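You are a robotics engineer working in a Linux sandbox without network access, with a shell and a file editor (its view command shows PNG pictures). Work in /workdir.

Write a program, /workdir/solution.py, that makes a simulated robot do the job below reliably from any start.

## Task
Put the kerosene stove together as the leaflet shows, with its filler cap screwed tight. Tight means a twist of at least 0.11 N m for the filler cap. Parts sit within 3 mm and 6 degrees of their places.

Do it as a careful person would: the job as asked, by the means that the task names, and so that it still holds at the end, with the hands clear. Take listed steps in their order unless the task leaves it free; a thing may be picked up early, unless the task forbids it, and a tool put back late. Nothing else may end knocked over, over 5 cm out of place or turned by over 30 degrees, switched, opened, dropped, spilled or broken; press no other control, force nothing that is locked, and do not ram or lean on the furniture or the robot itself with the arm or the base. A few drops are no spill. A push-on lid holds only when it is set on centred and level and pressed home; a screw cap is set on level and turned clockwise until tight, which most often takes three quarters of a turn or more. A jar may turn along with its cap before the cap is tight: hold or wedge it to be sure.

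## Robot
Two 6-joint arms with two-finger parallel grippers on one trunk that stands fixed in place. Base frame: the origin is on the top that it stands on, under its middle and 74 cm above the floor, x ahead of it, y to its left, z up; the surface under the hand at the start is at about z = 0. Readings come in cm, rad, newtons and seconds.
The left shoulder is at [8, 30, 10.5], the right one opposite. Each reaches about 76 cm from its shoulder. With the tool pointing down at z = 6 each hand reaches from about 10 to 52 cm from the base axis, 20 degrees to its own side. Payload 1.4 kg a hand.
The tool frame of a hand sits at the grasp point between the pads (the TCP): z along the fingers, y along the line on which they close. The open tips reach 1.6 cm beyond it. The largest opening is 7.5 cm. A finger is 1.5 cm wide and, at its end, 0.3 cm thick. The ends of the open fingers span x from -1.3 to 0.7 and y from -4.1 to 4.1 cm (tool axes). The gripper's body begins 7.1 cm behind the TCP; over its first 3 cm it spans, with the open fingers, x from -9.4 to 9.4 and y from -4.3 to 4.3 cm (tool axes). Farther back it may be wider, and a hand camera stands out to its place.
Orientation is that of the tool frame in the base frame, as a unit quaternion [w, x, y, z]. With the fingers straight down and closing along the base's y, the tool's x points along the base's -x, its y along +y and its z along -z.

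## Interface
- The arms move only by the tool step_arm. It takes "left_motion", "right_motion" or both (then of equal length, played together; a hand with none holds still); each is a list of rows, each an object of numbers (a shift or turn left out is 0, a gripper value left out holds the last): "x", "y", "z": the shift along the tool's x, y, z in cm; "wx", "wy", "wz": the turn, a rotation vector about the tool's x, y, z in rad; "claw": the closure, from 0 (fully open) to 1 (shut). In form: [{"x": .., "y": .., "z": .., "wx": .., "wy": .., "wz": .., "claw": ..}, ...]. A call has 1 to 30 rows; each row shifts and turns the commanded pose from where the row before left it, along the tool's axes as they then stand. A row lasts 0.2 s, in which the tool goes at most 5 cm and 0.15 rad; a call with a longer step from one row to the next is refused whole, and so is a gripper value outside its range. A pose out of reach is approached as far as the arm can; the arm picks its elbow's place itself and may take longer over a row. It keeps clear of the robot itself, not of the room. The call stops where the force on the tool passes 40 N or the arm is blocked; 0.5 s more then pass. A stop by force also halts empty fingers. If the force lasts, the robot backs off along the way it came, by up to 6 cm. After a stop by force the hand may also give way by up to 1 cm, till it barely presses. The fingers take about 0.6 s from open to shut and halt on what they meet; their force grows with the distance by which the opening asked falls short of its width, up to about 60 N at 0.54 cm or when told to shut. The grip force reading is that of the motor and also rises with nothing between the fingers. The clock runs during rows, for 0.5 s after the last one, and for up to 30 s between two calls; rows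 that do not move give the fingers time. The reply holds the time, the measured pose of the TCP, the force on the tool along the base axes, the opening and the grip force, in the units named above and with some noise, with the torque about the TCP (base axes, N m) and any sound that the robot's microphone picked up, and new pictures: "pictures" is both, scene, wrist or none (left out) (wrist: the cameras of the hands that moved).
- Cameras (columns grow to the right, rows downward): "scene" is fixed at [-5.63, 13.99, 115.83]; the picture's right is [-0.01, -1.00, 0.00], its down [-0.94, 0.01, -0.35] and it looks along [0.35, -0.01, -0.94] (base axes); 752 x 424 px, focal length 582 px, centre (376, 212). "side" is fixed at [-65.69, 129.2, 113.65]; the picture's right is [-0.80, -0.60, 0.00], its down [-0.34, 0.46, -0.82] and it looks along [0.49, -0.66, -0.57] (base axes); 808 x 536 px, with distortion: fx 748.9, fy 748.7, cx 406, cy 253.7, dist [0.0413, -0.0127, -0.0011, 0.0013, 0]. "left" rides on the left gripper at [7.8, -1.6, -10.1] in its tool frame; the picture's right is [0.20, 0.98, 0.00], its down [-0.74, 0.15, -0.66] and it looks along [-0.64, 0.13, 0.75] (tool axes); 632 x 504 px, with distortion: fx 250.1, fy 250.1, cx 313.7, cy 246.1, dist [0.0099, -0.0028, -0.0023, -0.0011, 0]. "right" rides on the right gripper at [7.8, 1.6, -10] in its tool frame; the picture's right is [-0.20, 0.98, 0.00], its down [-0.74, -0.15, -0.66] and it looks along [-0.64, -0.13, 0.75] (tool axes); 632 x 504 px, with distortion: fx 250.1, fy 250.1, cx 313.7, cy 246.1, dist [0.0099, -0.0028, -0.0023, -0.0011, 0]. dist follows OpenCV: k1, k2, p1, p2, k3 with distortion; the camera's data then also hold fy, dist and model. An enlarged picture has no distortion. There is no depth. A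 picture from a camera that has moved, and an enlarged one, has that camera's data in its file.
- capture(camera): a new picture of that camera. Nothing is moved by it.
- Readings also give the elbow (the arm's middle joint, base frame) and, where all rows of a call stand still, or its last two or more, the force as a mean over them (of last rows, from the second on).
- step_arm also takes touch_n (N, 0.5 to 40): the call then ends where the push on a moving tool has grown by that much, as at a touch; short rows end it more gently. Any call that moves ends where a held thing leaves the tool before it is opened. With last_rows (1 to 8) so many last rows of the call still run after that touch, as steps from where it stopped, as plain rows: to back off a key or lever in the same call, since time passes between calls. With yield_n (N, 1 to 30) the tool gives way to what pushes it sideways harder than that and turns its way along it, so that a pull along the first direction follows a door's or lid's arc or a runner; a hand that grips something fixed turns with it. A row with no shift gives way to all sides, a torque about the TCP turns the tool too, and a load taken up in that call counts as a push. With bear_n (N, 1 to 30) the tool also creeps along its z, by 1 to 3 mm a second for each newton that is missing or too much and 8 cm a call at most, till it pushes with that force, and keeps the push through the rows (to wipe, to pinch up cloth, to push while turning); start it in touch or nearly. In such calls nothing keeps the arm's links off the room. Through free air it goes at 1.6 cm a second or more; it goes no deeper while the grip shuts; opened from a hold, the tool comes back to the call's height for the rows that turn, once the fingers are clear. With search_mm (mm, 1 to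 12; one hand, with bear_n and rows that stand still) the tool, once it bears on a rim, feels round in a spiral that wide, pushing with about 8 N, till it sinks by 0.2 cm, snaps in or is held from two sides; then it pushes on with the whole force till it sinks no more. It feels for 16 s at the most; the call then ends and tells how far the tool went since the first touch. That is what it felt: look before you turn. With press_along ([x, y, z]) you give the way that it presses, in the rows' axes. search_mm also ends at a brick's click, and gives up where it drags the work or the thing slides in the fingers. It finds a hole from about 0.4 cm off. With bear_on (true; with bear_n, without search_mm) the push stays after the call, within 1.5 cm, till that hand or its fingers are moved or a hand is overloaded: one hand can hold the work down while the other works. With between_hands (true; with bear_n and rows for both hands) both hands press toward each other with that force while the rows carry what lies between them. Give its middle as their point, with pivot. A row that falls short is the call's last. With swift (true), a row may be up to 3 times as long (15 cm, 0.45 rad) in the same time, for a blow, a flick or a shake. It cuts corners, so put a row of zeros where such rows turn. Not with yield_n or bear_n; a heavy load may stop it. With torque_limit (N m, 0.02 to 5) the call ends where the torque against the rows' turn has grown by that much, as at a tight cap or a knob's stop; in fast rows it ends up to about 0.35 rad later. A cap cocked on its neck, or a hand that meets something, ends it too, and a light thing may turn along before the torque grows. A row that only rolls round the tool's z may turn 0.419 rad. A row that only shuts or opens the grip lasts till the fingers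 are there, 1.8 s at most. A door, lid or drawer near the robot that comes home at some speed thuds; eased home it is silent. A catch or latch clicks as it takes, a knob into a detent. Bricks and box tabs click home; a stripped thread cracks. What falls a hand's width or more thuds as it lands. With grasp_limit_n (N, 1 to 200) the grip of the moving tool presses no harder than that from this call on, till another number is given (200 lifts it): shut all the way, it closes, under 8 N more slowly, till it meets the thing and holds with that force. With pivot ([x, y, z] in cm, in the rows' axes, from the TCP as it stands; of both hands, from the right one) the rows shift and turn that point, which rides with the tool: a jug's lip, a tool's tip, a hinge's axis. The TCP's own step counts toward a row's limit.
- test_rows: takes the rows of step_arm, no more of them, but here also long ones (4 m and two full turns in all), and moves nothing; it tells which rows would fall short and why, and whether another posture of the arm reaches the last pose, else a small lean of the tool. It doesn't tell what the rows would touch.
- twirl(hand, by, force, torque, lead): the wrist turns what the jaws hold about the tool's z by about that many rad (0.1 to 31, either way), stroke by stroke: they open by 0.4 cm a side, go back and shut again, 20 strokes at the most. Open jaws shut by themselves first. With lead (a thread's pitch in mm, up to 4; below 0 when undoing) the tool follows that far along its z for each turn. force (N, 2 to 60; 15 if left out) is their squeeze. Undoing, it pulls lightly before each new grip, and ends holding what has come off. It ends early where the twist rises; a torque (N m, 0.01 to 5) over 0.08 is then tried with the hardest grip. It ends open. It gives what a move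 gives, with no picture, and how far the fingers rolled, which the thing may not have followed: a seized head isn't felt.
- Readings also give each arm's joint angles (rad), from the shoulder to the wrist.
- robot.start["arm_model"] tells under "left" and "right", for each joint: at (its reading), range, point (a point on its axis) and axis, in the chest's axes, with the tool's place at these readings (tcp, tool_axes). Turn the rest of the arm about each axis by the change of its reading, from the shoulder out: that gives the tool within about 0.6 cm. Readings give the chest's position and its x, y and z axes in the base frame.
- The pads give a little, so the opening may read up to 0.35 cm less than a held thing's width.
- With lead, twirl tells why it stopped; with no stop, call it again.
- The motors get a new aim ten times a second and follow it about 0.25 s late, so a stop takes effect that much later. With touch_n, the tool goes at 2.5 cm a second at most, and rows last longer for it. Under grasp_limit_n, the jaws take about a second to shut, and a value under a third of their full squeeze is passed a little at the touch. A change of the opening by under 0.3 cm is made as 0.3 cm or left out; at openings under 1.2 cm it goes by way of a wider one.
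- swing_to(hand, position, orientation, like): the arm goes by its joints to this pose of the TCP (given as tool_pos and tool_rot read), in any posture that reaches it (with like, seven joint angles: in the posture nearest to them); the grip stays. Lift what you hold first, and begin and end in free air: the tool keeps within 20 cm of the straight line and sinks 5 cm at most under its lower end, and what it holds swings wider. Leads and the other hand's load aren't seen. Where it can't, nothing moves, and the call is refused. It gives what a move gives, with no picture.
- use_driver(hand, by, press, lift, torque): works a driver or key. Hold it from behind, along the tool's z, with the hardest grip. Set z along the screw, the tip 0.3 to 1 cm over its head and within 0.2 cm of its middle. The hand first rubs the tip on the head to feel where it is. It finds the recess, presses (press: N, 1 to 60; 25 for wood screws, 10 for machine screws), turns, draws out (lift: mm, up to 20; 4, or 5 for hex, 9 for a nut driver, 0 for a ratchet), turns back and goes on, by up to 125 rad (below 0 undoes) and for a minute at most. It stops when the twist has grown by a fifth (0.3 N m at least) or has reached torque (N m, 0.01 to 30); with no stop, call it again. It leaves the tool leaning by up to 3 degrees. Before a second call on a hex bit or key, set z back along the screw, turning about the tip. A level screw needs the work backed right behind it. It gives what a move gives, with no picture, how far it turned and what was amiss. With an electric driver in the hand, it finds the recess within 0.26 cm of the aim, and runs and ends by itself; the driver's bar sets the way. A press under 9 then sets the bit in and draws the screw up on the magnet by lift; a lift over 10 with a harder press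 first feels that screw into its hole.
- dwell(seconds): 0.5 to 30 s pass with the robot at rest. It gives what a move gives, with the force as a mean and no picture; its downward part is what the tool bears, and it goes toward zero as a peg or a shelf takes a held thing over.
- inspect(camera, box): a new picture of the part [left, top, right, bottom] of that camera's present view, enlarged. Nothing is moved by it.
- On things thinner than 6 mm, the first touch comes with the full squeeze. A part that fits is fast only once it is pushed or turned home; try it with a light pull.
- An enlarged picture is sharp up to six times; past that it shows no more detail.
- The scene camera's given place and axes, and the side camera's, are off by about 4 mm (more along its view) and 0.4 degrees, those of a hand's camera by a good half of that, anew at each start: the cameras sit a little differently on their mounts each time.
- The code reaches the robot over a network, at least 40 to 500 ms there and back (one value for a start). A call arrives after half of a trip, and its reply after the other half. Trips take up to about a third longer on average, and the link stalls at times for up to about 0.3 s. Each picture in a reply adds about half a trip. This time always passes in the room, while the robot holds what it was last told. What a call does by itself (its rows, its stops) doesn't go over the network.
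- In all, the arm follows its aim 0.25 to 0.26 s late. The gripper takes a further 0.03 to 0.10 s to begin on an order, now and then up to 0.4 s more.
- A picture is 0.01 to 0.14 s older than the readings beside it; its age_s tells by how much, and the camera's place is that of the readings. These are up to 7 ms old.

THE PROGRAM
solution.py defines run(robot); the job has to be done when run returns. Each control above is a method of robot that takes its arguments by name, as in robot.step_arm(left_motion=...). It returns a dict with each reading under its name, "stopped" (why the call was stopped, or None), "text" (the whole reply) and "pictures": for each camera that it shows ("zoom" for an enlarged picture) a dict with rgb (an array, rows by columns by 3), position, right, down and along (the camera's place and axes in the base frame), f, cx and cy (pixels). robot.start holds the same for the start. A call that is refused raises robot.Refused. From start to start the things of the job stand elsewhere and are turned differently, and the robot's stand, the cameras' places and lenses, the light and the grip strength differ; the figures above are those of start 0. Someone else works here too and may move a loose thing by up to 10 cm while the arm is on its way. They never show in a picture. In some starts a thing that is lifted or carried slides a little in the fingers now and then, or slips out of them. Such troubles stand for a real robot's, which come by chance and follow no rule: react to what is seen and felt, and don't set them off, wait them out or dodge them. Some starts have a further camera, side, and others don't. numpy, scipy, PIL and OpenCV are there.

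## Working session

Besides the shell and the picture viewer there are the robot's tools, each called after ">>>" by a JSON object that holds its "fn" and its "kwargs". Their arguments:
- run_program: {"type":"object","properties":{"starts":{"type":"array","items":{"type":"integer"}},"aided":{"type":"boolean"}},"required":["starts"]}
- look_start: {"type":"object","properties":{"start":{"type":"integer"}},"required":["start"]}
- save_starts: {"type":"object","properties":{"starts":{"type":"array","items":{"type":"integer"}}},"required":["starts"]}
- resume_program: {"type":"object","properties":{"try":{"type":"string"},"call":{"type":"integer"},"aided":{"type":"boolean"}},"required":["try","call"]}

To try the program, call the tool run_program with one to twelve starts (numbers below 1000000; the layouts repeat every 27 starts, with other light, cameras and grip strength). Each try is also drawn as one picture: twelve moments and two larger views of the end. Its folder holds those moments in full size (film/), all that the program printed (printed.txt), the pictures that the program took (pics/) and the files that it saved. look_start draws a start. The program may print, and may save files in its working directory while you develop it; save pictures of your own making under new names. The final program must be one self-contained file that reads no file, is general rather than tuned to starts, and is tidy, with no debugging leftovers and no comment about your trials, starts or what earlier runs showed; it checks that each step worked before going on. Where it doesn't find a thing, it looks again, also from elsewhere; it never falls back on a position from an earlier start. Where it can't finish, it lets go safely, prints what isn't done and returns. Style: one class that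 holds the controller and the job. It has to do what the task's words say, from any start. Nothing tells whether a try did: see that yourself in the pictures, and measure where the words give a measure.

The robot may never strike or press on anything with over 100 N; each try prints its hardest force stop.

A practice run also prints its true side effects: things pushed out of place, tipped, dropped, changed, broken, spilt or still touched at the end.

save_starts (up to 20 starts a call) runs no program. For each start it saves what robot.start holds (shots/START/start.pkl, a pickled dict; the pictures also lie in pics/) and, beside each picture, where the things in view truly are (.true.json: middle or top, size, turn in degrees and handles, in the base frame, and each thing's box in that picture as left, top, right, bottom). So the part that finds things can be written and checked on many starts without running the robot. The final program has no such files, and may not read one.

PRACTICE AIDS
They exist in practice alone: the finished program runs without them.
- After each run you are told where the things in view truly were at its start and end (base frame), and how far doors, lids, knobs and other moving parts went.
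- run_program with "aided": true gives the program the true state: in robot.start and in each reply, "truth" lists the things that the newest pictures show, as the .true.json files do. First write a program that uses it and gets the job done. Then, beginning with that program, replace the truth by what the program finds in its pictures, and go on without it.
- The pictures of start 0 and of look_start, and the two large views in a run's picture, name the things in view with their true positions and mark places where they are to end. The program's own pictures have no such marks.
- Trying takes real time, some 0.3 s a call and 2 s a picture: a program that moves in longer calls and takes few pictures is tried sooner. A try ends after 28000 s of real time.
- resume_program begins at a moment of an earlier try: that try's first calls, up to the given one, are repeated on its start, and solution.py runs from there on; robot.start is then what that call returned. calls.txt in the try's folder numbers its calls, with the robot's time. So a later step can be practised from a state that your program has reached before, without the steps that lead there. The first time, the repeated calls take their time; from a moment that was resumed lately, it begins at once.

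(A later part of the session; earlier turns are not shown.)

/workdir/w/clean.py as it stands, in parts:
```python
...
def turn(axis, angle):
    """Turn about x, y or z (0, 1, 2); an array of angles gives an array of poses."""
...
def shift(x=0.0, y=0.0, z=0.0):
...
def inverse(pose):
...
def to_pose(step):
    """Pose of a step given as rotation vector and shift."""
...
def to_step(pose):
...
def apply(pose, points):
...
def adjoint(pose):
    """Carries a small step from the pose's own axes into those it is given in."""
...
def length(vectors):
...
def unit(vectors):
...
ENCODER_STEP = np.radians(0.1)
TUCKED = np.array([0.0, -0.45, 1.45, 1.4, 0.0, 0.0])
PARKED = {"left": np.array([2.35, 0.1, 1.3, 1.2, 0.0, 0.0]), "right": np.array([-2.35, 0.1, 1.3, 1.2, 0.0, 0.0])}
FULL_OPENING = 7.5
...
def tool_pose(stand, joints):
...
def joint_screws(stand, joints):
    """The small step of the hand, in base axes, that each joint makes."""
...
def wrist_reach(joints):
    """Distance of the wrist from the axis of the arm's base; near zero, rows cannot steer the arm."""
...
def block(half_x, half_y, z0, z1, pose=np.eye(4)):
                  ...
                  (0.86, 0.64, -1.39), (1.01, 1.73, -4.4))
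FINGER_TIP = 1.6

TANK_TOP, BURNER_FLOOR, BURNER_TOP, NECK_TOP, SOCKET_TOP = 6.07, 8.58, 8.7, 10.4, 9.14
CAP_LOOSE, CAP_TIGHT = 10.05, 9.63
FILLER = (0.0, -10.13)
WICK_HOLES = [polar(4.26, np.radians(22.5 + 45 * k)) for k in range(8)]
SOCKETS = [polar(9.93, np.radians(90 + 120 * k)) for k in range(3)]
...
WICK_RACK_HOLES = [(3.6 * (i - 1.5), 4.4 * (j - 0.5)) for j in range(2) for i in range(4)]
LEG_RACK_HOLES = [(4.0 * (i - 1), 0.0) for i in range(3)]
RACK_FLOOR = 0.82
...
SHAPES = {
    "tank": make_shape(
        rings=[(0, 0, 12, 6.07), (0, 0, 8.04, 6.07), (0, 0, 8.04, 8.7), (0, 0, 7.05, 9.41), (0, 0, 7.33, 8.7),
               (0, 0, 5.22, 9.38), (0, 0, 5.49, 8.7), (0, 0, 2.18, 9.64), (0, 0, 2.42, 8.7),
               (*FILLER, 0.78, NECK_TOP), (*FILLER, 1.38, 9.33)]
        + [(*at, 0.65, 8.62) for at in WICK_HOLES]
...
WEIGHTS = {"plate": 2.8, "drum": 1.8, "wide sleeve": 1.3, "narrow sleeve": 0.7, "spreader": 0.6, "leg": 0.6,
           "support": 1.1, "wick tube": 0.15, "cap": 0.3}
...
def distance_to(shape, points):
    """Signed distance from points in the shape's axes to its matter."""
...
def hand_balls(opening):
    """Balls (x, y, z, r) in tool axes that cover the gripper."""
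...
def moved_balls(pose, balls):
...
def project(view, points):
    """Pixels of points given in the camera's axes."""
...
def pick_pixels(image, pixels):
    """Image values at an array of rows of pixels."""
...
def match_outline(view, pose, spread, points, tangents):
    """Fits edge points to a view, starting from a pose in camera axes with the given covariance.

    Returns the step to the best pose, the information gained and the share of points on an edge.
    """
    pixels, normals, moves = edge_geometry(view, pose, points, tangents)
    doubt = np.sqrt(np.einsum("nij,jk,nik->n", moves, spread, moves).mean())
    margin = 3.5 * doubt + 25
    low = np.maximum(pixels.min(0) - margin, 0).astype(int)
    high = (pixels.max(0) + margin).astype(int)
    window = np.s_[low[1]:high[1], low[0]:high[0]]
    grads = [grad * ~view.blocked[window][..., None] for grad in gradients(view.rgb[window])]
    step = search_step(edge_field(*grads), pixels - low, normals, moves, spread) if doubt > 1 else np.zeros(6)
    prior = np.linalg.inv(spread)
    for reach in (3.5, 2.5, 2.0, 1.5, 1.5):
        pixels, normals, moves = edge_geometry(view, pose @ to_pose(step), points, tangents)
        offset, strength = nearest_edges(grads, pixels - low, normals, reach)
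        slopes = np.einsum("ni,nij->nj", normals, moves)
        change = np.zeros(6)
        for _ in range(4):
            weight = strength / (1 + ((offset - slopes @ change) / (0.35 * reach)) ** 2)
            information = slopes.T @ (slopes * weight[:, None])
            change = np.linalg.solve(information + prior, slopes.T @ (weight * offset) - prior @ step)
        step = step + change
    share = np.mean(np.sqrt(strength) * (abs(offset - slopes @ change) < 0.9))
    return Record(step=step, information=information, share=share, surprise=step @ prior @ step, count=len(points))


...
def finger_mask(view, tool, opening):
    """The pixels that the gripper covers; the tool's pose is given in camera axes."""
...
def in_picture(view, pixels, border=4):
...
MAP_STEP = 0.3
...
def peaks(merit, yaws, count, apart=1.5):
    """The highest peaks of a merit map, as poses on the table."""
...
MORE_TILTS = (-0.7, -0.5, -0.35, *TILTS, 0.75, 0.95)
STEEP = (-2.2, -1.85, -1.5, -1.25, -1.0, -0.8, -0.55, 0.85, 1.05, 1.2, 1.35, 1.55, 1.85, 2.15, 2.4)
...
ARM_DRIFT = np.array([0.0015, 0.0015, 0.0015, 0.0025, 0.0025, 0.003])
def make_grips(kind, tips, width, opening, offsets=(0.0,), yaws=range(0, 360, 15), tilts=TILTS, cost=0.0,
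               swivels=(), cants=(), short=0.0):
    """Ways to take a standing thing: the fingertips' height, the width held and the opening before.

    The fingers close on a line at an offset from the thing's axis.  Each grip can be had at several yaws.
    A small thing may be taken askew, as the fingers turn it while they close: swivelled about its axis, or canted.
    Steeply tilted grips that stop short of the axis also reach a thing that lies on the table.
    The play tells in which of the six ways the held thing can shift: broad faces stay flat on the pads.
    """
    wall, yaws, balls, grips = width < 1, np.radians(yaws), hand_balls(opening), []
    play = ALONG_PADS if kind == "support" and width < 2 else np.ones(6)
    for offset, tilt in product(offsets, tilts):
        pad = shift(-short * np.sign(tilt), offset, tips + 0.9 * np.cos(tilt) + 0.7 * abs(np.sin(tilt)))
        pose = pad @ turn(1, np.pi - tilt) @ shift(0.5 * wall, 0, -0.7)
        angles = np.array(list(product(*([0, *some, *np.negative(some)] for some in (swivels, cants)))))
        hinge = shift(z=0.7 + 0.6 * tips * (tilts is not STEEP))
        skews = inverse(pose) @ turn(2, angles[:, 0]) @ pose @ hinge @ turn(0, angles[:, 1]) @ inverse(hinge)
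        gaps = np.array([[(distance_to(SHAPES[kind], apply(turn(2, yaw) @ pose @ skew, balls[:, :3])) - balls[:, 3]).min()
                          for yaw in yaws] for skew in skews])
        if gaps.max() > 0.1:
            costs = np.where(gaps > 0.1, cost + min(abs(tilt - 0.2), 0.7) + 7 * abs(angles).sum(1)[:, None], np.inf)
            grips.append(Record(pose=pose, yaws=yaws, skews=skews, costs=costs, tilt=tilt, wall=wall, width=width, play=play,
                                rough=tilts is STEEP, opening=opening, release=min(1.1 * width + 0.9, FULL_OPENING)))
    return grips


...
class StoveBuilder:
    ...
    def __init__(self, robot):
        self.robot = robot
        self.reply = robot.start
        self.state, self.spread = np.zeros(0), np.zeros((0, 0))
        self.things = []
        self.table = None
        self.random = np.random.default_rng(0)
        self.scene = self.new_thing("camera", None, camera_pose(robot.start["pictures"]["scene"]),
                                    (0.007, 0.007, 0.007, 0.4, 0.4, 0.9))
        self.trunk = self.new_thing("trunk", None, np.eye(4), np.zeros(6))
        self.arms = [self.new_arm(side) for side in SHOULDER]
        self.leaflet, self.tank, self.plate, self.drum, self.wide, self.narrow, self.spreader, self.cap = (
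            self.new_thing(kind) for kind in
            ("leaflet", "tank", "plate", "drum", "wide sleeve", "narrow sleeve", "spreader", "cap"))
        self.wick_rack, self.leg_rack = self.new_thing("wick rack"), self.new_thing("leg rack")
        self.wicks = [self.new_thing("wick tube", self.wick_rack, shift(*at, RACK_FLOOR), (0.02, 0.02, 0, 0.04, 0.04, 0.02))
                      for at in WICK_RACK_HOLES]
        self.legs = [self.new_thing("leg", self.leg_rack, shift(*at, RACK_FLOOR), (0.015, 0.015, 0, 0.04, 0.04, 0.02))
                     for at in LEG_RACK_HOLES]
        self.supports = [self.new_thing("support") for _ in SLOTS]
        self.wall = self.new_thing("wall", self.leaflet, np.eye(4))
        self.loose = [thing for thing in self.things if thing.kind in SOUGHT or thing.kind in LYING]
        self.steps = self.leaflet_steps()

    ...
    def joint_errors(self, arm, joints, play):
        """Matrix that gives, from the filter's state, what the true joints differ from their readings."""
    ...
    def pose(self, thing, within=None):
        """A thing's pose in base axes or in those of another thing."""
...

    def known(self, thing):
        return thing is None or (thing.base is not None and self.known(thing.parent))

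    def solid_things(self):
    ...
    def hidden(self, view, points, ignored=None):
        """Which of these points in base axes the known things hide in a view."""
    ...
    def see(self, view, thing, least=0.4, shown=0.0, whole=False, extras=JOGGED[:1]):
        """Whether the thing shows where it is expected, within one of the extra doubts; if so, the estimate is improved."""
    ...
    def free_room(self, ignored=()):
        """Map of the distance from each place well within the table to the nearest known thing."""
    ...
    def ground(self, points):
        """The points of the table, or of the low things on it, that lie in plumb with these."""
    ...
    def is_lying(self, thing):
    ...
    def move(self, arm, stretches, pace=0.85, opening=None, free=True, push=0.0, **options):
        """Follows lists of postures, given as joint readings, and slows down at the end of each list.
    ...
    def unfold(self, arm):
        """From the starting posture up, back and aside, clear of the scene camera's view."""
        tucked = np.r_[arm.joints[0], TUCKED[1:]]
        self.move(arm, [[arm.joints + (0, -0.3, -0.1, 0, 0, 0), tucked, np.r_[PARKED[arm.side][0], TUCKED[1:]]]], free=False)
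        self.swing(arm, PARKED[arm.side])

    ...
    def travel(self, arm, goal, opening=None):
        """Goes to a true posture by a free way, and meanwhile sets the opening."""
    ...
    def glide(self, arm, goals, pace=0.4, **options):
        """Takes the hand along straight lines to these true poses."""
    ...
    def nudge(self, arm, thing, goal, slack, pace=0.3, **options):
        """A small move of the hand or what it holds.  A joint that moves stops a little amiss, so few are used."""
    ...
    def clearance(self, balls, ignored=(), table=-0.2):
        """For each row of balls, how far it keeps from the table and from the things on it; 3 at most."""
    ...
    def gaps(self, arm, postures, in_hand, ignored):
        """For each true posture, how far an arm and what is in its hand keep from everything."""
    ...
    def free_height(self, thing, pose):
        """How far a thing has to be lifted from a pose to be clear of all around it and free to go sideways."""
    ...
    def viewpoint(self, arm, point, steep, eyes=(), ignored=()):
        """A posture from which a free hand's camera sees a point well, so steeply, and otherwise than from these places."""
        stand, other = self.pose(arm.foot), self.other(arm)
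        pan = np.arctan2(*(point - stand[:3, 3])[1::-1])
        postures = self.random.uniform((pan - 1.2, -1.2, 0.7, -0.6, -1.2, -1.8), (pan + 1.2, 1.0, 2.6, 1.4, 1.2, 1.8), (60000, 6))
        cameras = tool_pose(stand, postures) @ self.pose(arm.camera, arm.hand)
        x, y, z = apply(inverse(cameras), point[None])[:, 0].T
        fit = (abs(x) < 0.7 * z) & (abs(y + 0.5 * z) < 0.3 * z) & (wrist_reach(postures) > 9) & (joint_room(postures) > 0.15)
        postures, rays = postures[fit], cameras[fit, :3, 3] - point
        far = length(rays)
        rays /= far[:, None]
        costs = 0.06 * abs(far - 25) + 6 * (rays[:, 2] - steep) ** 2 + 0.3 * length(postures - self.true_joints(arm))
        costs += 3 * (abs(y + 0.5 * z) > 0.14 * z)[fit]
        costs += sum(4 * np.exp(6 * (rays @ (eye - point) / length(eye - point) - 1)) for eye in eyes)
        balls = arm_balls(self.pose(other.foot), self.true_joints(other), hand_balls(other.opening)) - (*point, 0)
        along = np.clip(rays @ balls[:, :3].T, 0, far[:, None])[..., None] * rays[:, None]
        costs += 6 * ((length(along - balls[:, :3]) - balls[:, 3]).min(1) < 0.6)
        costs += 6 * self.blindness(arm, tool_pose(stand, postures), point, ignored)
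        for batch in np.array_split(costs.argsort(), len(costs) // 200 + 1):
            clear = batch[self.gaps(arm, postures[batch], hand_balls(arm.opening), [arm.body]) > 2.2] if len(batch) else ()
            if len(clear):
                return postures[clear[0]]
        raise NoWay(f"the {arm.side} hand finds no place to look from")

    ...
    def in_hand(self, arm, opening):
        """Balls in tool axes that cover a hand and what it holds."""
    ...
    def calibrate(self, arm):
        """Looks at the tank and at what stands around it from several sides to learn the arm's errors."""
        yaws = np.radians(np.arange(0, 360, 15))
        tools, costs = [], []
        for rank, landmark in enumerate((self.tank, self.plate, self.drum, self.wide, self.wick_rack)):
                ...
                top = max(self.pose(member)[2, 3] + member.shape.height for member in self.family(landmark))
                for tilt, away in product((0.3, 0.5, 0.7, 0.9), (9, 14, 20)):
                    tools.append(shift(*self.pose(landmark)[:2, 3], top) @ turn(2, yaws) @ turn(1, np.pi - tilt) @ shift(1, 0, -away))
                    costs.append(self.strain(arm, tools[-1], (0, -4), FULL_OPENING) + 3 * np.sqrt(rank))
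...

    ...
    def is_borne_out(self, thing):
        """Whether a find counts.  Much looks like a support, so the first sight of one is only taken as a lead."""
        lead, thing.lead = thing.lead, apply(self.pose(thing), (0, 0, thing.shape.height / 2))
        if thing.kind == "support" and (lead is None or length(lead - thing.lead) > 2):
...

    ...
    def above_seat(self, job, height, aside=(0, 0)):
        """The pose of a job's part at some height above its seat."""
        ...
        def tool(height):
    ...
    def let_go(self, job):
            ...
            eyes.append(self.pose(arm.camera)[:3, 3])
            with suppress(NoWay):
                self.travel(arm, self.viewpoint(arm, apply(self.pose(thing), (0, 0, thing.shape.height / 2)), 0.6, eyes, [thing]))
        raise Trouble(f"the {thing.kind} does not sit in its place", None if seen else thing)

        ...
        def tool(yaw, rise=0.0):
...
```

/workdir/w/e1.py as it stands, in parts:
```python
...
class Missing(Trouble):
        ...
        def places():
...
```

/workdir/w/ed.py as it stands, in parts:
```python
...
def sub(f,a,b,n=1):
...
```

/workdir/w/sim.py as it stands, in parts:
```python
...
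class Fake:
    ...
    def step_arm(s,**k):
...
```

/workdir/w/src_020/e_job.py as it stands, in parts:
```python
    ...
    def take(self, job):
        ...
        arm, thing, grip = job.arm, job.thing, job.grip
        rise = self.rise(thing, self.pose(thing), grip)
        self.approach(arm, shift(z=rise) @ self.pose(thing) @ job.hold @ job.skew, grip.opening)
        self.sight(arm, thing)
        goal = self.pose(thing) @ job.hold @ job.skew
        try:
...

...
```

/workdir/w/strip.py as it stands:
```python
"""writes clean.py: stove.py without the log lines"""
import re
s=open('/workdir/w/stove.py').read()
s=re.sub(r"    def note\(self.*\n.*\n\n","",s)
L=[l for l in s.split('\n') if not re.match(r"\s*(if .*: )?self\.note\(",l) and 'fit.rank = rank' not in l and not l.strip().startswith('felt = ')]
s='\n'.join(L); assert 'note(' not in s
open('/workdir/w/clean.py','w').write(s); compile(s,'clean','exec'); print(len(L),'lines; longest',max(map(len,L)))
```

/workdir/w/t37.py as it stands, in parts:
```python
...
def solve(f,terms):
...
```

```bash
cd /workdir/w && for s in 73 75 78 83; do grep "\] turn" ../runs/026_start$s/log.txt | tail -4 | sed -E 's/\[np[^]]*\]//; s/miss \[[^]]*\]//' | cut -c1-120; echo; done; awk 'length>120 {print FNR": "$0}' clean.py | sed -E 's/: +/: /' | cut -c1-150
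```

```text
[76] turn 11.87   F [-3.2, 4.7, 0.2] T [-0.37, -0.29, 0.07] 3.06
[83] turn 12.43   F [-0.3, 1.0, 0.1] T [0.05, -0.02, -0.05] 3.05
[84] turn 12.48   F [-0.9, 2.7, -0.7] T [0.32, 0.05, -0.24] 3.05
[85] turn 12.5   F [-0.9, 2.1, 0.0] T [0.39, 0.04, -0.2] 3.05

[119] turn 12.04 []  F [3.2, 0.5, -0.7] T [-0.13, 0.13, 0.05] 3.06
[126] turn 12.5   F [0.5, 0.4, 2.0] T [0.16, 0.11, -0.18] 3.06
[127] turn 12.55   F [0.7, -0.4, 1.7] T [0.17, 0.12, -0.1] 3.06
[128] turn 12.55   F [-0.4, 0.2, 1.1] T [-0.08, -0.01, -0.08] 3.06

[72] turn 12.04   F [2.2, 2.7, 0.6] T [-0.19, 0.11, 0.06] 3.06
[80] turn 15.13   F [0.2, -0.6, 0.6] T [-0.04, 0.01, -0.05] 3.06
[88] turn 15.12   F [-1.0, 0.8, 2.4] T [0.04, -0.14, -0.12] 3.06
[89] turn 15.13   F [-0.6, 0.5, 2.2] T [0.01, 0.0, -0.05] 3.06

[70] turn 11.87 []  F [0.2, -0.8, 0.0] T [0.06, -0.37, 0.08] 3.07
[75] turn 12.57   F [-0.3, 0.0, 0.9] T [-0.04, 0.01, -0.04] 3.07
[76] turn 12.58   F [-0.8, 0.1, 0.9] T [-0.15, -0.03, -0.13] 3.07
[77] turn 12.59   F [-0.7, 1.3, 1.1] T [-0.08, -0.05, -0.09] 3.07

253: return [dict(zip(("wx", "wy", "wz", "x", "y", "z"), row.tolist())) for row in to_step(inverse(poses[:-1]) @ poses[1:])]
308: return make_shape(lines=block_lines(half_x, half_y, 0, height), boxes=[block(half_x, half_y, 0, height)], spacing=0.5)
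349: lines=[line for slot in SLOTS for half in ((2.26, 0.68), (2.56, 0.97)) for line in frame_lines(*half, 1.26, slot)],
422: least, first, last = (a * u * u + 2 * b * u + dx * dx + dy * dy for u in (np.clip(-b / a, near, far), near, far))
423: hidden |= ((near < far) & (least < (outer - skin) ** 2) & (np.maximum(first, last) > (inner + skin) ** 2)).any(1)
463: return (distance_to(shape, balls[..., :3].reshape(-1, 3)).reshape(balls.shape[:-1]) - balls[..., 3]).min((0, 2)) > 0.2
656: for side, levels in product((-1, 1), (((1.7, -0.8, 0.35), (-1.2, -3.2, 0.8)), ((-1.2, -3.2, 0.8), (-6, -7.5, 2.9)))):
691: return pick_pixels(view.rgb, pixels), cv2.erode(pick_pixels(np.uint8(~view.blocked), pixels), np.ones((7, 7), np.uint8))
771: RODS = {"leg": np.array([(z, 0.7, 0) for z in (0.25, *np.linspace(0.7, 13.1, 12))] + [(13.9, 0.35, 0), (14.35, 0.25, 0)]),
809: gaps = np.array([[(distance_to(SHAPES[kind], apply(turn(2, yaw) @ pose @ skew, balls[:, :3])) - balls[:, 3]).min()
813: grips.append(Record(pose=pose, yaws=yaws, skews=skews, costs=costs, tilt=tilt, wall=wall, width=width, play=play,
832: + make_grips("support", 2.2, 1.12, 3.0, yaws=(0, 180), tilts=MORE_TILTS, cost=1.5, swivels=(0.25,), cants=(0.16, 0.32))
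833: + make_grips("support", 2.0, 1.12, 4.2, yaws=(0, 180), tilts=MORE_TILTS, cost=1.5, swivels=(0.45, 0.65), cants=(0.2,))
834: + make_grips("support", 1.8, 1.12, 3.8, yaws=(0, 180), tilts=MORE_TILTS, cost=4, swivels=(0.25,), cants=(0.45, 0.58))
844: "support": make_grips("support", 1.6, 4.3, 6.0, yaws=(90, 270), tilts=STEEP, swivels=(0.25,), cants=(0.25,), short=0.55),
851: """A place for a part in the axes of a parent; onward is the cost of getting on from there, if it is a stop on the way."""
893: self.wicks = [self.new_thing("wick tube", self.wick_rack, shift(*at, RACK_FLOOR), (0.02, 0.02, 0, 0.04, 0.04, 0.02))
981: return tool_pose(pose, joints), slopes + joint_screws(pose, joints) @ self.joint_errors(arm, arm.joints, arm.play)
1071: self.spread = self.spread - gain @ np.linalg.solve(np.eye(6) + fit.information @ spread, fit.information) @ gain.T
1075: """Whether the thing shows where it is expected, within one of the extra doubts; if so, the estimate is improved."""
1099: view.blocked = np.logical_or(*(finger_mask(view, self.pose(one.hand, arm.camera), one.opening) for one in self.arms))
1119: return sorted((thing for thing in self.loose if thing.parent is None and self.known(thing) and not self.is_lying(thing)
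1120: and length(self.pose(thing)[:3, 3] - eye) < reach + thing.shape.radius), key=lambda one: -one.shape.radius)
1123: """Improves the estimates of the things on the table near the camera that are not known well; gives those seen."""
1170: spots = apply(turn(2, yaw), [(x0, y0, 0), (x1, y0, 0), (x1, y1, 0), (x0, y1, 0)])[:, :2] / MAP_STEP / 2 + 56
1190: """Edge points and their directions of a thing and all that stands in it, in its axes, and the large parts' heights."""
1224: return [pose @ turn(2, end) @ rest for pose in peaks(merit * (self.free_room() > 1), yaws, 8) for end in (0, np.pi)]
1227: """A view to keep, which shows the hues of steel and brass and the edges, and leaves out the known grey things."""
1251: pixels = project(view, apply(inverse(camera), marks[:, :, None] + aside[..., None] * unit(across)[:, None, None]))
1270: points = middles[:, None, None] + np.linspace(-0.48, 0.48, 20).reshape(2, 10, 1) * SHAPES[kind].height * axes[:, None, None]
1279: slim = cv2.blur(cv2.morphologyEx(hue, cv2.MORPH_TOPHAT, np.ones((11, 11), np.uint8)), (3, 3)) * seen * self.table
1288: """Improves guesses at a fallen rod by all the views of it; gives the best pose and each view's evidence for it."""
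1292: costs = 0.07 * self.rod_unrest(thing.kind, middles, axes) + 0.003 * length(middles - thing.last) - evidence.sum(0)
1306: feet = np.vstack([self.ground(self.random.normal(thing.last, 4, (1500, 3)))] + [pose[:3, 3] for pose in holes.values()])
1341: """Whether a view shows the peg at the end of a held leg that is taken for its foot; if so, the estimate is mended."""
1355: middle = moved_balls(self.pose(thing) @ to_pose(fit.step), np.array([(0, 0, thing.shape.height / 2, 0.3)]))
1371: twins = [apply(self.pose(twin, view.camera), twin.shape.hull) for twin in self.solid_things() if twin.kind == thing.kind]
1375: places = [(seat.parent, seat.pose, ASKEW[1]) for seat in seats if view.camera is not self.scene or thing.shape.radius > 2.5]
1421: self.spread[arm.drift, arm.drift] += np.diag(ARM_DRIFT ** 2 * (1 - kept ** 2) + (travel > 0) * ENCODER_STEP ** 2 / 12)
1433: self.order("swing_to", hand=arm.side, position=pose[:3, 3].tolist(), like=self.reply[arm.side + "_joint angles"],
1438: """How far the soft joints give way under the weight of the held part, less the force with which it pushes down."""
1481: self.move(arm, [[arm.joints + (0, -0.3, -0.1, 0, 0, 0), tucked, np.r_[PARKED[arm.side][0], TUCKED[1:]]]], free=False)
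1536: slopes = adjoint(shift(*-self.pose(thing)[:3, 3])) @ joint_screws(self.pose(arm.foot), joints) / np.array(slack)[:, None]
1619: """A posture from which a free hand's camera sees a point well, so steeply, and otherwise than from these places."""
1622: postures = self.random.uniform((pan - 1.2, -1.2, 0.7, -0.6, -1.2, -1.8), (pan + 1.2, 1.0, 2.6, 1.4, 1.2, 1.8), (60000, 6))
1625: fit = (abs(x) < 0.7 * z) & (abs(y + 0.5 * z) < 0.3 * z) & (wrist_reach(postures) > 9) & (joint_room(postures) > 0.15)
1637: clear = batch[self.gaps(arm, postures[batch], hand_balls(arm.opening), [arm.body]) > 2.2] if len(batch) else ()
1672: """The wanted ways to get hold of one of the things, where it is or at the given pose, with their costs by skew and yaw."""
1713: """Seats where one of the things can be put down for a new grip, the most promising first: the rack, then the free table."""
1716: room = self.free_room(things if len(things) == 1 else ())[::10, ::10] - thing.shape.radius - 0.5 * thing.shape.height * thing.last.any()
1753: spot.onward = min(self.onward(things[0], spot, seats if upright else goals, known), 60 if held else np.inf)
1762: raise NoWay(f"there is no way to take the {things[0].kind} to its place", None if things[0].parent else things[0])
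1777: in_hand, ignored, random = self.in_hand(arm, opening), [arm.body, arm.held], np.random.default_rng(len(arm.shunned))
1815: tools.append(shift(*self.pose(landmark)[:2, 3], top) @ turn(2, yaws) @ turn(1, np.pi - tilt) @ shift(1, 0, -away))
1842: if not (stands and thing.failures % 3 and self.see(view, thing, 0.5, 0.2, whole=True, extras=JOGGED[:2])):
1851: """Places at which to look for a thing: around where it last was, or else first where the scene camera is blind."""
1859: shown = in_picture(view, project(view, apply(inverse(self.pose(self.scene)), places)), 15) & ~self.hidden(view, places)
1932: rise = max(self.rise(thing, self.pose(thing), grip), self.is_lying(thing) and self.free_height(thing, self.pose(thing)))
1952: doubts = ((0.04, 0.02, 0.06, 0.1, 0.05, 0.08) if grip.wall else (0.015, 0.03, 0.015, 0.2, 0.02, 0.2) if self.is_lying(thing)
1994: """Has the free hand look from the side at the held part and at what it goes into; tells whether the latter shows."""
2027: self.nudge(arm, thing, self.above_seat(job, height, aside), loose, 0.05, free=False, push=WEIGHTS[thing.kind] * (height < -0.2))
2085: self.travel(arm, self.viewpoint(arm, apply(self.pose(thing), (0, 0, thing.shape.height / 2)), 0.6, eyes, [thing]))
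2112: self.glide(arm, [tool(yaw, -0.15) for yaw in np.linspace(start, low, int((start - low) / 0.3) + 2)[1:]],
```

```bash
cd /workdir && cat > solution.py <<'EOF'
import numpy as np
from scipy.spatial.transform import Rotation as Ro
def run(robot):
    r=robot.start
    side=min(('left','right'),key=lambda s:abs(r[s+'_grip_width']-3.06))
    R=lambda r:Ro.from_quat(np.roll(r[side+'_tool_rot'],-1))
    R0=R(r); w=R0.inv().apply([0,0,0.012]); out=[]
    for k in range(36):
        r=robot.step_arm(**{side+'_motion':[dict(zip(('wx','wy','wz'),map(float,w)))]})
        out.append('%.3f:%.2f'%((R(r)*R0.inv()).as_rotvec()[2],r[side+'_wrist_torque'][2]))
    print(side,' '.join(out))
EOF
```

```text
(no output)
```

>>> {"fn": "resume_program", "kwargs": {"try": "026_start78", "call": 89, "aided": true}}

```text
start 78: the program ran to its end; ended at 254 s after 36 calls; force stops 0; side effects: stove cap is still touched; picture: runs/027_start78/film.png
truly, at the start (base frame, cm): stove tank middle [38.7, -6.6, 5.2], turned -88.0 degrees; wick tube middle [20.0, -31.4, 4.0], turned -89.0 degrees; wick tube middle [20.0, -35.0, 4.0], turned -89.0 degrees; wick tube middle [20.1, -38.6, 4.0], turned -89.0 degrees; wick tube middle [20.1, -42.2, 4.0], turned -89.0 degrees; wick tube middle [24.4, -31.4, 4.0], turned -89.0 degrees; wick tube middle [24.4, -35.0, 4.0], turned -89.0 degrees; wick tube middle [24.5, -38.6, 4.0], turned -89.0 degrees; wick tube middle [24.5, -42.2, 4.0], turned -89.0 degrees; draught drum middle [45.5, -28.5, 3.9], turned -90.0 degrees; wide burner sleeve middle [43.7, -49.7, 4.9], turned -7.0 degrees; narrow burner sleeve middle [16.4, -22.5, 5.7], turned -8.0 degrees; flame spreader middle [14.8, -5.0, 1.5], turned -49.0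 degrees; stove leg middle [16.4, 12.8, 8.3], turned -114.0 degrees; stove leg middle [14.7, 9.1, 8.3], turned -114.0 degrees; stove leg middle [13.1, 5.5, 8.3], turned -114.0 degrees
truly, at the end (base frame, cm): stove tank middle [38.7, -6.6, 5.2], turned -88.0 degrees; wick tube middle [20.0, -35.0, 4.0], turned -89.0 degrees; wick tube middle [20.1, -38.6, 4.0], turned -89.0 degrees; wick tube middle [20.1, -42.2, 4.0], turned -89.0 degrees; wick tube middle [24.4, -31.4, 4.0], turned -89.0 degrees; wick tube middle [24.4, -35.0, 4.0], turned -89.0 degrees; wick tube middle [24.5, -38.6, 4.0], turned -89.0 degrees; wick tube middle [24.5, -42.2, 4.0], turned -89.0 degrees; draught drum middle [45.5, -28.5, 3.9], turned -90.0 degrees; wide burner sleeve middle [43.7, -49.7, 4.9], turned -7.0 degrees; narrow burner sleeve middle [16.4, -22.5, 5.7], turned -8.0 degrees; flame spreader middle [14.8, -5.0, 1.5], turned -49.0 degrees; stove leg middle [16.4, 12.8, 8.3], turned -114.0 degrees; stove leg middle [14.7, 9.1, 8.3], turned -114.0 degrees; stove leg middle [13.1, 5.5, 8.3], turned -114.0 degrees; drip ring middle [47.2, 23.6, 1.0], turned -83.0 degrees
right 0.000:-0.05 0.002:-0.09 0.007:-0.21 0.014:-0.21 0.033:-0.25 0.039:-0.21 0.058:-0.21 0.066:-0.18 0.078:-0.25 0.090:-0.22 0.101:-0.21 0.111:-0.24 0.126:-0.28 0.139:-0.24 0.149:-0.18 0.165:-0.21 0.173:-0.21 0.189:-0.21 0.198:-0.16 0.215:-0.20 0.226:-0.15 0.236:-0.20 0.249:-0.16 0.263:-0.16 0.274:-0.18 0.288:-0.15 0.301:-0.18 0.316:-0.14 0.324:-0.11 0.342:-0.10 0.348:-0.15 0.367:-0.15 0.379:-0.14 0.387:-0.13 0.399:-0.12 0.417:-0.11
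```

>>> {"fn": "resume_program", "kwargs": {"try": "026_start83", "call": 77, "aided": true}}

```text
start 83: the program ran to its end; ended at 224 s after 36 calls; force stops 0; side effects: stove cap is still touched; picture: runs/028_start83/film.png
truly, at the start (base frame, cm): stove tank middle [36.0, -24.4, 5.2], turned -95.0 degrees; wick tube middle [26.5, -47.2, 4.0], turned -94.0 degrees; wick tube middle [26.2, -50.8, 4.0], turned -94.0 degrees; wick tube middle [26.0, -54.4, 4.0], turned -94.0 degrees; wick tube middle [25.8, -57.9, 4.0], turned -94.0 degrees; wick tube middle [30.8, -47.4, 4.0], turned -94.0 degrees; wick tube middle [30.6, -51.0, 4.0], turned -94.0 degrees; wick tube middle [30.4, -54.6, 4.0], turned -94.0 degrees; wick tube middle [30.2, -58.2, 4.0], turned -94.0 degrees; draught drum middle [50.2, -49.1, 3.9], turned 173.0 degrees; wide burner sleeve middle [20.8, -70.9, 4.9], turned 159.0 degrees; narrow burner sleeve middle [34.7, -75.7, 5.7], turned -46.0 degrees; flame spreader middle [9.5, -48.0, 1.5], turned -44.0 degrees; stove leg middle [21.7, 5.4, 8.3], turned -87.0 degrees; stove leg middle [21.9, 1.4, 8.3], turned -87.0 degrees; stove leg middle [22.1, -2.6, 8.3], turned -87.0 degrees
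truly, at the end (base frame, cm): stove tank middle [36.0, -24.4, 5.2], turned -95.0 degrees; wick tube middle [26.5, -47.2, 4.0], turned -94.0 degrees; wick tube middle [26.2, -50.8, 4.0], turned -94.0 degrees; wick tube middle [26.0, -54.4, 4.0], turned -94.0 degrees; wick tube middle [25.8, -57.9, 4.0], turned -94.0 degrees; wick tube middle [30.8, -47.4, 4.0], turned -94.0 degrees; wick tube middle [30.6, -51.0, 4.0], turned -94.0 degrees; wick tube middle [30.4, -54.6, 4.0], turned -94.0 degrees; wick tube middle [30.2, -58.2, 4.0], turned -94.0 degrees; draught drum middle [50.2, -49.1, 3.9], turned 173.0 degrees; wide burner sleeve middle [20.8, -70.9, 4.9], turned 159.0 degrees; narrow burner sleeve middle [34.7, -75.7, 5.7], turned -46.0 degrees; flame spreader middle [9.5, -48.0, 1.5], turned -44.0 degrees; stove leg middle [21.7, 5.4, 8.3], turned -87.0 degrees; stove leg middle [21.9, 1.4, 8.3], turned -87.0 degrees; stove leg middle [22.1, -2.6, 8.3], turned -87.0 degrees
right -0.002:-0.09 0.002:-0.18 0.009:-0.20 0.015:-0.25 0.026:-0.24 0.039:-0.22 0.047:-0.21 0.060:-0.24 0.076:-0.21 0.084:-0.23 0.101:-0.23 0.110:-0.21 0.119:-0.23 0.139:-0.22 0.148:-0.22 0.160:-0.20 0.172:-0.25 0.185:-0.19 0.198:-0.21 0.213:-0.17 0.225:-0.21 0.240:-0.18 0.249:-0.15 0.261:-0.19 0.274:-0.17 0.288:-0.20 0.301:-0.16 0.311:-0.14 0.320:-0.18 0.336:-0.16 0.350:-0.14 0.361:-0.16 0.370:-0.16 0.382:-0.07 0.398:-0.11 0.414:-0.13
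```

```bash
cd /workdir/w && python3 - <<'EOF'
from ed import *
sub(A,'FINGER_TIP = 1.6\n','')
sub(A,', count=len(points))',')')
sub(A,'''    return [dict(zip(("wx", "wy", "wz", "x", "y", "z"), row.tolist())) for row in to_step(inverse(poses[:-1]) @ poses[1:])]''',
'''    rows = to_step(inverse(poses[:-1]) @ poses[1:])
    return [dict(zip(("wx", "wy", "wz", "x", "y", "z"), row.tolist())) for row in rows]''')
sub(A,'''0, height), boxes=[block(half_x, half_y, 0, height)], spacing=0.5)''','''0, height), boxes=[block(half_x, half_y, 0, height)],
                      spacing=0.5)''')
sub(A,'''dy * dy for u in (np.clip(-b / a, near, far), near, far))
        hidden |= ((near < far) & (least < (outer - skin) ** 2) & (np.maximum(first, last) > (inner + skin) ** 2)).any(1)''',
'''dy * dy
                              for u in (np.clip(-b / a, near, far), near, far))
        crossed = (least < (outer - skin) ** 2) & (np.maximum(first, last) > (inner + skin) ** 2)
        hidden |= ((near < far) & crossed).any(1)''')
sub(A,'''    return (distance_to(shape, balls[..., :3].reshape(-1, 3)).reshape(balls.shape[:-1]) - balls[..., 3]).min((0, 2)) > 0.2''',
'''    gaps = distance_to(shape, balls[..., :3].reshape(-1, 3)).reshape(balls.shape[:-1]) - balls[..., 3]
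    return gaps.min((0, 2)) > 0.2''')
sub(A,'''    for side, levels in product((-1, 1), (((1.7, -0.8, 0.35), (-1.2, -3.2, 0.8)), ((-1.2, -3.2, 0.8), (-6, -7.5, 2.9)))):''',
'''    tip, middle, heel = (1.7, -0.8, 0.35), (-1.2, -3.2, 0.8), (-6, -7.5, 2.9)
    for side, levels in product((-1, 1), ((tip, middle), (middle, heel))):''')
sub(A,'''    return pick_pixels(view.rgb, pixels), cv2.erode(pick_pixels(np.uint8(~view.blocked), pixels), np.ones((7, 7), np.uint8))''',
'''    seen = cv2.erode(pick_pixels(np.uint8(~view.blocked), pixels), np.ones((7, 7), np.uint8))
    return pick_pixels(view.rgb, pixels), seen''')
sub(B,'''13.1, 12))] + [(13.9''','''13.1, 12))]
                        + [(13.9''')
sub(B,'''        gaps = np.array([[(distance_to(SHAPES[kind], apply(turn(2, yaw) @ pose @ skew, balls[:, :3])) - balls[:, 3]).min()''',
'''        gaps = np.array([[(distance_to(shape, apply(turn(2, yaw) @ pose @ skew, balls[:, :3])) - balls[:, 3]).min()''')
sub(B,'''    wall, yaws, balls, grips = width < 1, np''','''    shape, wall, yaws, balls, grips = SHAPES[kind], width < 1, np''')
sub(B,'''wall=wall, width=width, play=play,
                                rough=tilts is STEEP, opening=opening, release=min(1.1 * width + 0.9, FULL_OPENING)))''',
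'''wall=wall, width=width,
                                play=play, rough=tilts is STEEP, opening=opening,
                                release=min(1.1 * width + 0.9, FULL_OPENING)))''')
sub(B,'tilts=MORE_TILTS, cost=1.5, swivels','tilts=MORE_TILTS, cost=1.5,\n                 swivels',2)
sub(B,'tilts=MORE_TILTS, cost=4, swivels','tilts=MORE_TILTS, cost=4,\n                 swivels')
sub(B,'yaws=(90, 270), tilts=STEEP, swivels','yaws=(90, 270), tilts=STEEP,\n                          swivels')
sub(B,'onward is the cost of getting on from there, if it is a stop on the way."""','onward is the cost of getting on from a stop on the way."""')
sub(B,'''shift(*at, RACK_FLOOR), (0.02, 0.02, 0, 0.04, 0.04, 0.02))
                      for at in WICK_RACK_HOLES]''','''shift(*at, RACK_FLOOR),
                                     (0.02, 0.02, 0, 0.04, 0.04, 0.02)) for at in WICK_RACK_HOLES]''')
sub(B,'''shift(*at, RACK_FLOOR), (0.015, 0.015, 0, 0.04, 0.04, 0.02))
                     for at in LEG_RACK_HOLES]''','''shift(*at, RACK_FLOOR),
                                    (0.015, 0.015, 0, 0.04, 0.04, 0.02)) for at in LEG_RACK_HOLES]''')
sub(B,'''            return tool_pose(pose, joints), slopes + joint_screws(pose, joints) @ self.joint_errors(arm, arm.joints, arm.play)''',
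'''            errors = self.joint_errors(arm, arm.joints, arm.play)
            return tool_pose(pose, joints), slopes + joint_screws(pose, joints) @ errors''')
sub(B,'''        self.spread = self.spread - gain @ np.linalg.solve(''','''        self.spread -= gain @ np.linalg.solve(''')
sub(B,'Whether the thing shows where it is expected, within one of the extra doubts; if so, the estimate is improved.','Whether the thing shows where it is expected, within one of the extra doubts; if so, the fit is taken in.')
sub(B,'''        view.blocked = np.logical_or(*(finger_mask(view, self.pose(one.hand, arm.camera), one.opening) for one in self.arms))''',
'''        for one in self.arms:
            view.blocked |= finger_mask(view, self.pose(one.hand, arm.camera), one.opening)''')
sub(B,'''        return sorted((thing for thing in self.loose if thing.parent is None and self.known(thing) and not self.is_lying(thing)
                       and length(self.pose(thing)[:3, 3] - eye) < reach + thing.shape.radius), key=lambda one: -one.shape.radius)''',
'''        things = [thing for thing in filter(self.known, self.loose) if thing.parent is None and not self.is_lying(thing)
                  and length(self.pose(thing)[:3, 3] - eye) < reach + thing.shape.radius]
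        return sorted(things, key=lambda one: -one.shape.radius)''')
sub(B,'Improves the estimates of the things on the table near the camera that are not known well; gives those seen.','Improves the estimates of the things near the camera that are not known well; gives those seen.')
sub(B,'''                spots = apply(turn(2, yaw), [(x0, y0, 0), (x1, y0, 0), (x1, y1, 0), (x0, y1, 0)])[:, :2] / MAP_STEP / 2 + 56''',
'''                corners = apply(turn(2, yaw), [(x0, y0, 0), (x1, y0, 0), (x1, y1, 0), (x0, y1, 0)])
                spots = corners[:, :2] / MAP_STEP / 2 + 56''')
sub(B,"Edge points and their directions of a thing and all that stands in it, in its axes, and the large parts' heights.","Edge points and their directions of a thing's family, in its axes, and the large parts' heights.")
sub(B,'''        return [pose @ turn(2, end) @ rest for pose in peaks(merit * (self.free_room() > 1), yaws, 8) for end in (0, np.pi)]''',
'''        poses = peaks(merit * (self.free_room() > 1), yaws, 8)
        return [pose @ turn(2, end) @ rest for pose in poses for end in (0, np.pi)]''')
sub(B,'A view to keep, which shows the hues of steel and brass and the edges, and leaves out the known grey things.','A view to keep, which shows the edges and the hues of steel and brass, without the known grey things.')
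sub(B,'''        pixels = project(view, apply(inverse(camera), marks[:, :, None] + aside[..., None] * unit(across)[:, None, None]))''',
'''        probes = marks[:, :, None] + aside[..., None] * unit(across)[:, None, None]
        pixels = project(view, apply(inverse(camera), probes))''')
sub(B,'''        points = middles[:, None, None] + np.linspace(-0.48, 0.48, 20).reshape(2, 10, 1) * SHAPES[kind].height * axes[:, None, None]''',
'''        along = np.linspace(-0.48, 0.48, 20).reshape(2, 10, 1) * SHAPES[kind].height
        points = middles[:, None, None] + along * axes[:, None, None]''')
sub(B,'''np.uint8)), (3, 3)) * seen * self.table
        odds = slim.ravel()''','''np.uint8)), (3, 3))
        odds = (slim * seen * self.table).ravel()''')
sub(B,"Improves guesses at a fallen rod by all the views of it; gives the best pose and each view's evidence for it.","Improves guesses at a fallen rod by all its views; gives the best pose and each view's evidence for it.")
sub(B,'''0.003 * length(middles - thing.last) - evidence.sum(0)
            best = np.repeat(costs.argsort()[:25], 30)''','''0.003 * length(middles - thing.last)
            best = np.repeat((costs - evidence.sum(0)).argsort()[:25], 30)''')
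sub(B,'''        feet = np.vstack([self.ground(self.random.normal(thing.last, 4, (1500, 3)))] + [pose[:3, 3] for pose in holes.values()])''',
'''        around = self.ground(self.random.normal(thing.last, 4, (1500, 3)))
        feet = np.vstack([around] + [pose[:3, 3] for pose in holes.values()])''')
sub(B,'Whether a view shows the peg at the end of a held leg that is taken for its foot; if so, the estimate is mended.',"Whether a view shows a held leg's peg where its foot should be; if so, the estimate is mended.")
sub(B,'''                middle = moved_balls(self.pose(thing) @ to_pose(fit.step), np.array([(0, 0, thing.shape.height / 2, 0.3)]))
                fit.merit *= self.clearance(middle, [thing]) > 0''','''                core = np.array([(0, 0, thing.shape.height / 2, 0.3)])
                fit.merit *= self.clearance(moved_balls(self.pose(thing) @ to_pose(fit.step), core), [thing]) > 0''')
sub(B,'twin.shape.hull) for twin in self.solid_things() if','twin.shape.hull)\n                 for twin in self.solid_things() if')
sub(B,'ASKEW[1]) for seat in seats if view.camera','ASKEW[1]) for seat in seats\n                  if view.camera')
sub(C,'''            self.spread[arm.drift, arm.drift] += np.diag(ARM_DRIFT ** 2 * (1 - kept ** 2) + (travel > 0) * ENCODER_STEP ** 2 / 12)''',
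'''            rounding = (travel > 0) * ENCODER_STEP ** 2 / 12
            self.spread[arm.drift, arm.drift] += np.diag(ARM_DRIFT ** 2 * (1 - kept ** 2) + rounding)''')
sub(C,'''position=pose[:3, 3].tolist(), like=self.reply[arm.side + "_joint angles"],
                   orientation=np.roll(Rotation.from_matrix(pose[:3, :3]).as_quat(), 1).tolist())''','''position=pose[:3, 3].tolist(),
                   orientation=np.roll(Rotation.from_matrix(pose[:3, :3]).as_quat(), 1).tolist(),
                   like=self.reply[arm.side + "_joint angles"])''')
sub(C,'How far the soft joints give way under the weight of the held part, less the force with which it pushes down.',"How far the soft joints give way under the held part's weight, less the force with which it pushes down.")
sub(C,'''        tucked = np.r_[arm.joints[0], TUCKED[1:]]
        self.move(arm, [[arm.joints + (0, -0.3, -0.1, 0, 0, 0), tucked, np.r_[PARKED[arm.side][0], TUCKED[1:]]]], free=False)''',
'''        tucked = [np.r_[pan, TUCKED[1:]] for pan in (arm.joints[0], PARKED[arm.side][0])]
        self.move(arm, [[arm.joints + (0, -0.3, -0.1, 0, 0, 0), *tucked]], free=False)''')
sub(C,'''        slopes = adjoint(shift(*-self.pose(thing)[:3, 3])) @ joint_screws(self.pose(arm.foot), joints) / np.array(slack)[:, None]
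''','''        screws = joint_screws(self.pose(arm.foot), joints)
        slopes = adjoint(shift(*-self.pose(thing)[:3, 3])) @ screws / np.array(slack)[:, None]
''')
sub(D,"A posture from which a free hand's camera sees a point well, so steeply, and otherwise than from these places.","A posture in which a free hand's camera sees a point well, so steeply, and not as these eyes did.")
sub(D,'''-1.2, -1.8), (pan + 1.2''','''-1.2, -1.8),
                                       (pan + 1.2''')
sub(D,'''0.3 * z) & (wrist_reach(postures) > 9)''','''0.3 * z)
        fit &= (wrist_reach(postures) > 9)''')
sub(D,'''        for batch in np.array_split(costs.argsort(), len(costs) // 200 + 1):
            clear = batch[self.gaps(arm, postures[batch], hand_balls(arm.opening), [arm.body]) > 2.2] if len(batch) else ()''',
'''        for batch in filter(len, np.array_split(costs.argsort(), len(costs) // 200 + 1)):
            clear = batch[self.gaps(arm, postures[batch], hand_balls(arm.opening), [arm.body]) > 2.2]''')
sub(D,"The wanted ways to get hold of one of the things, where it is or at the given pose, with their costs by skew and yaw.","The wanted ways to get hold of one of the things, where it is or at a given pose, with their costs.")
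sub(D,"Seats where one of the things can be put down for a new grip, the most promising first: the rack, then the free table.","Seats where one of the things can be put down for a new grip: the rack first, then the free table.")
sub(D,'''[::10, ::10] - thing.shape.radius - 0.5 * thing.shape.height * thing.last.any()''','''[::10, ::10]
        room = room - thing.shape.radius - 0.5 * thing.shape.height * thing.last.any()''')
sub(D,'''to its place", None if things[0].parent else things[0])''','''to its place",
                        None if things[0].parent else things[0])''')
sub(D,'''        in_hand, ignored, random = self.in_hand(arm, opening), [arm.body, arm.held], np.random.default_rng(len(arm.shunned))''',
'''        in_hand, ignored = self.in_hand(arm, opening), [arm.body, arm.held]
        random = np.random.default_rng(len(arm.shunned))''')
sub(E,'''                for tilt, away in product((0.3, 0.5, 0.7, 0.9), (9, 14, 20)):
                    tools.append(shift(*self.pose(landmark)[:2, 3], top) @ turn(2, yaws) @ turn(1, np.pi - tilt) @ shift(1, 0, -away))''',
'''                above = shift(*self.pose(landmark)[:2, 3], top) @ turn(2, yaws)
                for tilt, away in product((0.3, 0.5, 0.7, 0.9), (9, 14, 20)):
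                    tools.append(above @ turn(1, np.pi - tilt) @ shift(1, 0, -away))''')
sub(E,'''thing.failures % 3 and self.see(view, thing, 0.5''','''thing.failures % 3
                        and self.see(view, thing, 0.5''')
sub(E,'Places at which to look for a thing: around where it last was, or else first where the scene camera is blind.','Where to look for a thing: around where it last was, or else first where the scene camera is blind.')
sub(E,'''            shown = in_picture(view, project(view, apply(inverse(self.pose(self.scene)), places)), 15) & ~self.hidden(view, places)''',
'''            pixels = project(view, apply(inverse(self.pose(self.scene)), places))
            shown = in_picture(view, pixels, 15) & ~self.hidden(view, places)''')
sub(E,'''        rise = max(self.rise(thing, self.pose(thing), grip), self.is_lying(thing) and self.free_height(thing, self.pose(thing)))
''','''        rise = self.rise(thing, self.pose(thing), grip)
        if self.is_lying(thing):
            rise = max(rise, self.free_height(thing, self.pose(thing)))
''')
sub(E,'''if grip.wall else (0.015, 0.03''','''if grip.wall
                  else (0.015, 0.03''')
sub(E,'Has the free hand look from the side at the held part and at what it goes into; tells whether the latter shows.','Has the free hand look from the side at the held part and its seat; tells whether the latter shows.')
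sub(E,'''            self.nudge(arm, thing, self.above_seat(job, height, aside), loose, 0.05, free=False, push=WEIGHTS[thing.kind] * (height < -0.2))''',
'''            push = WEIGHTS[thing.kind] * (height < -0.2)
            self.nudge(arm, thing, self.above_seat(job, height, aside), loose, 0.05, free=False, push=push)''')
sub(E,'''            with suppress(NoWay):
                self.travel(arm, self.viewpoint(arm, apply(self.pose(thing), (0, 0, thing.shape.height / 2)), 0.6, eyes, [thing]))''',
'''            with suppress(NoWay):
                self.travel(arm, self.viewpoint(arm, self.middle(thing), 0.6, eyes, [thing]))''')
sub(E,'thing.lead, apply(self.pose(thing), (0, 0, thing.shape.height / 2))','thing.lead, self.middle(thing)')
sub(B,'''    def known(self, thing):''','''    def middle(self, thing):
        return apply(self.pose(thing), (0, 0, thing.shape.height / 2))

    def known(self, thing):''')
sub(E,'''                try:
                    self.glide(arm, [tool(yaw, -0.15) for yaw in np.linspace(start, low, int((start - low) / 0.3) + 2)[1:]],
                               0.5, free=False, push=WEIGHTS["cap"], torque_limit=0.2)''','''                stroke = [tool(yaw, -0.15) for yaw in np.linspace(start, low, int((start - low) / 0.3) + 2)[1:]]
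                try:
                    self.glide(arm, stroke, 0.5, free=False, push=WEIGHTS["cap"], torque_limit=CAP_TORQUE)''')
sub(A,'CAP_LOOSE, CAP_TIGHT = 10.05, 9.63\n','CAP_LOOSE, CAP_TIGHT = 10.05, 9.63\nCAP_TORQUE = 0.2\n')
EOF
python3 build.py; python3 strip.py; python3 lint.py; awk 'length>120 {print FNR": "$0}' clean.py; grep -n -B2 -A2 "None if things\[0\].parent" src/d_plan.py; python3 smoke.py | tail -2; python3 t23.py 3 | tail -2; awk '/def rise/,/def takings|def holds|def ways/' src/d_plan.py | head -8
```

```text
2313 lines; longest 123
unused def run
unused local doubt {'self'}
unused local rise {'self'}
unused local is_parked {'self'}
unused local is_gripping {'self'}
undefined set()
unread attrs set()
2313 lines; >120: 2 >130: 0 max 123
[(2298, 'print("Not in place: " + ", ".join(undone) if undone else "The stove is put together.")'), (2306, 'print(f"Stopped, as {trouble}.")')]
351:         lines=[line for slot in SLOTS for half in ((2.26, 0.68), (2.56, 0.97)) for line in frame_lines(*half, 1.26, slot)],
1785:                 spot.onward = min(self.onward(things[0], spot, seats if upright else goals, known), 60 if held else np.inf)
210-            return best
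211-        raise NoWay(f"there is no way to take the {things[0].kind} to its place",
212:                        None if things[0].parent else things[0])
213-
214-    def is_parked(self, arm):
WATCH [ -7.673 -19.238  15.428]
ok True
===== support left 5.735191932141958 tilt 0.65 w 1.12 t 695.400000000013 
The stove is put together.
    def rise(self, thing, pose, grip):
        """How far the hand has to be raised from a grip for the fingers to be well above a thing at a pose."""
        return (thing.shape.height - grip.pose[2, 3] if lean(pose) < 1 else thing.shape.radius + 1.5) + 3.5

    def starts(self, things, pose=None, wanted=lambda arm, grip: True):
        """The wanted ways to get hold of one of the things, where it is or at a given pose, with their costs."""
        for arm in self.arms:
            if arm.held and pose is None:
```

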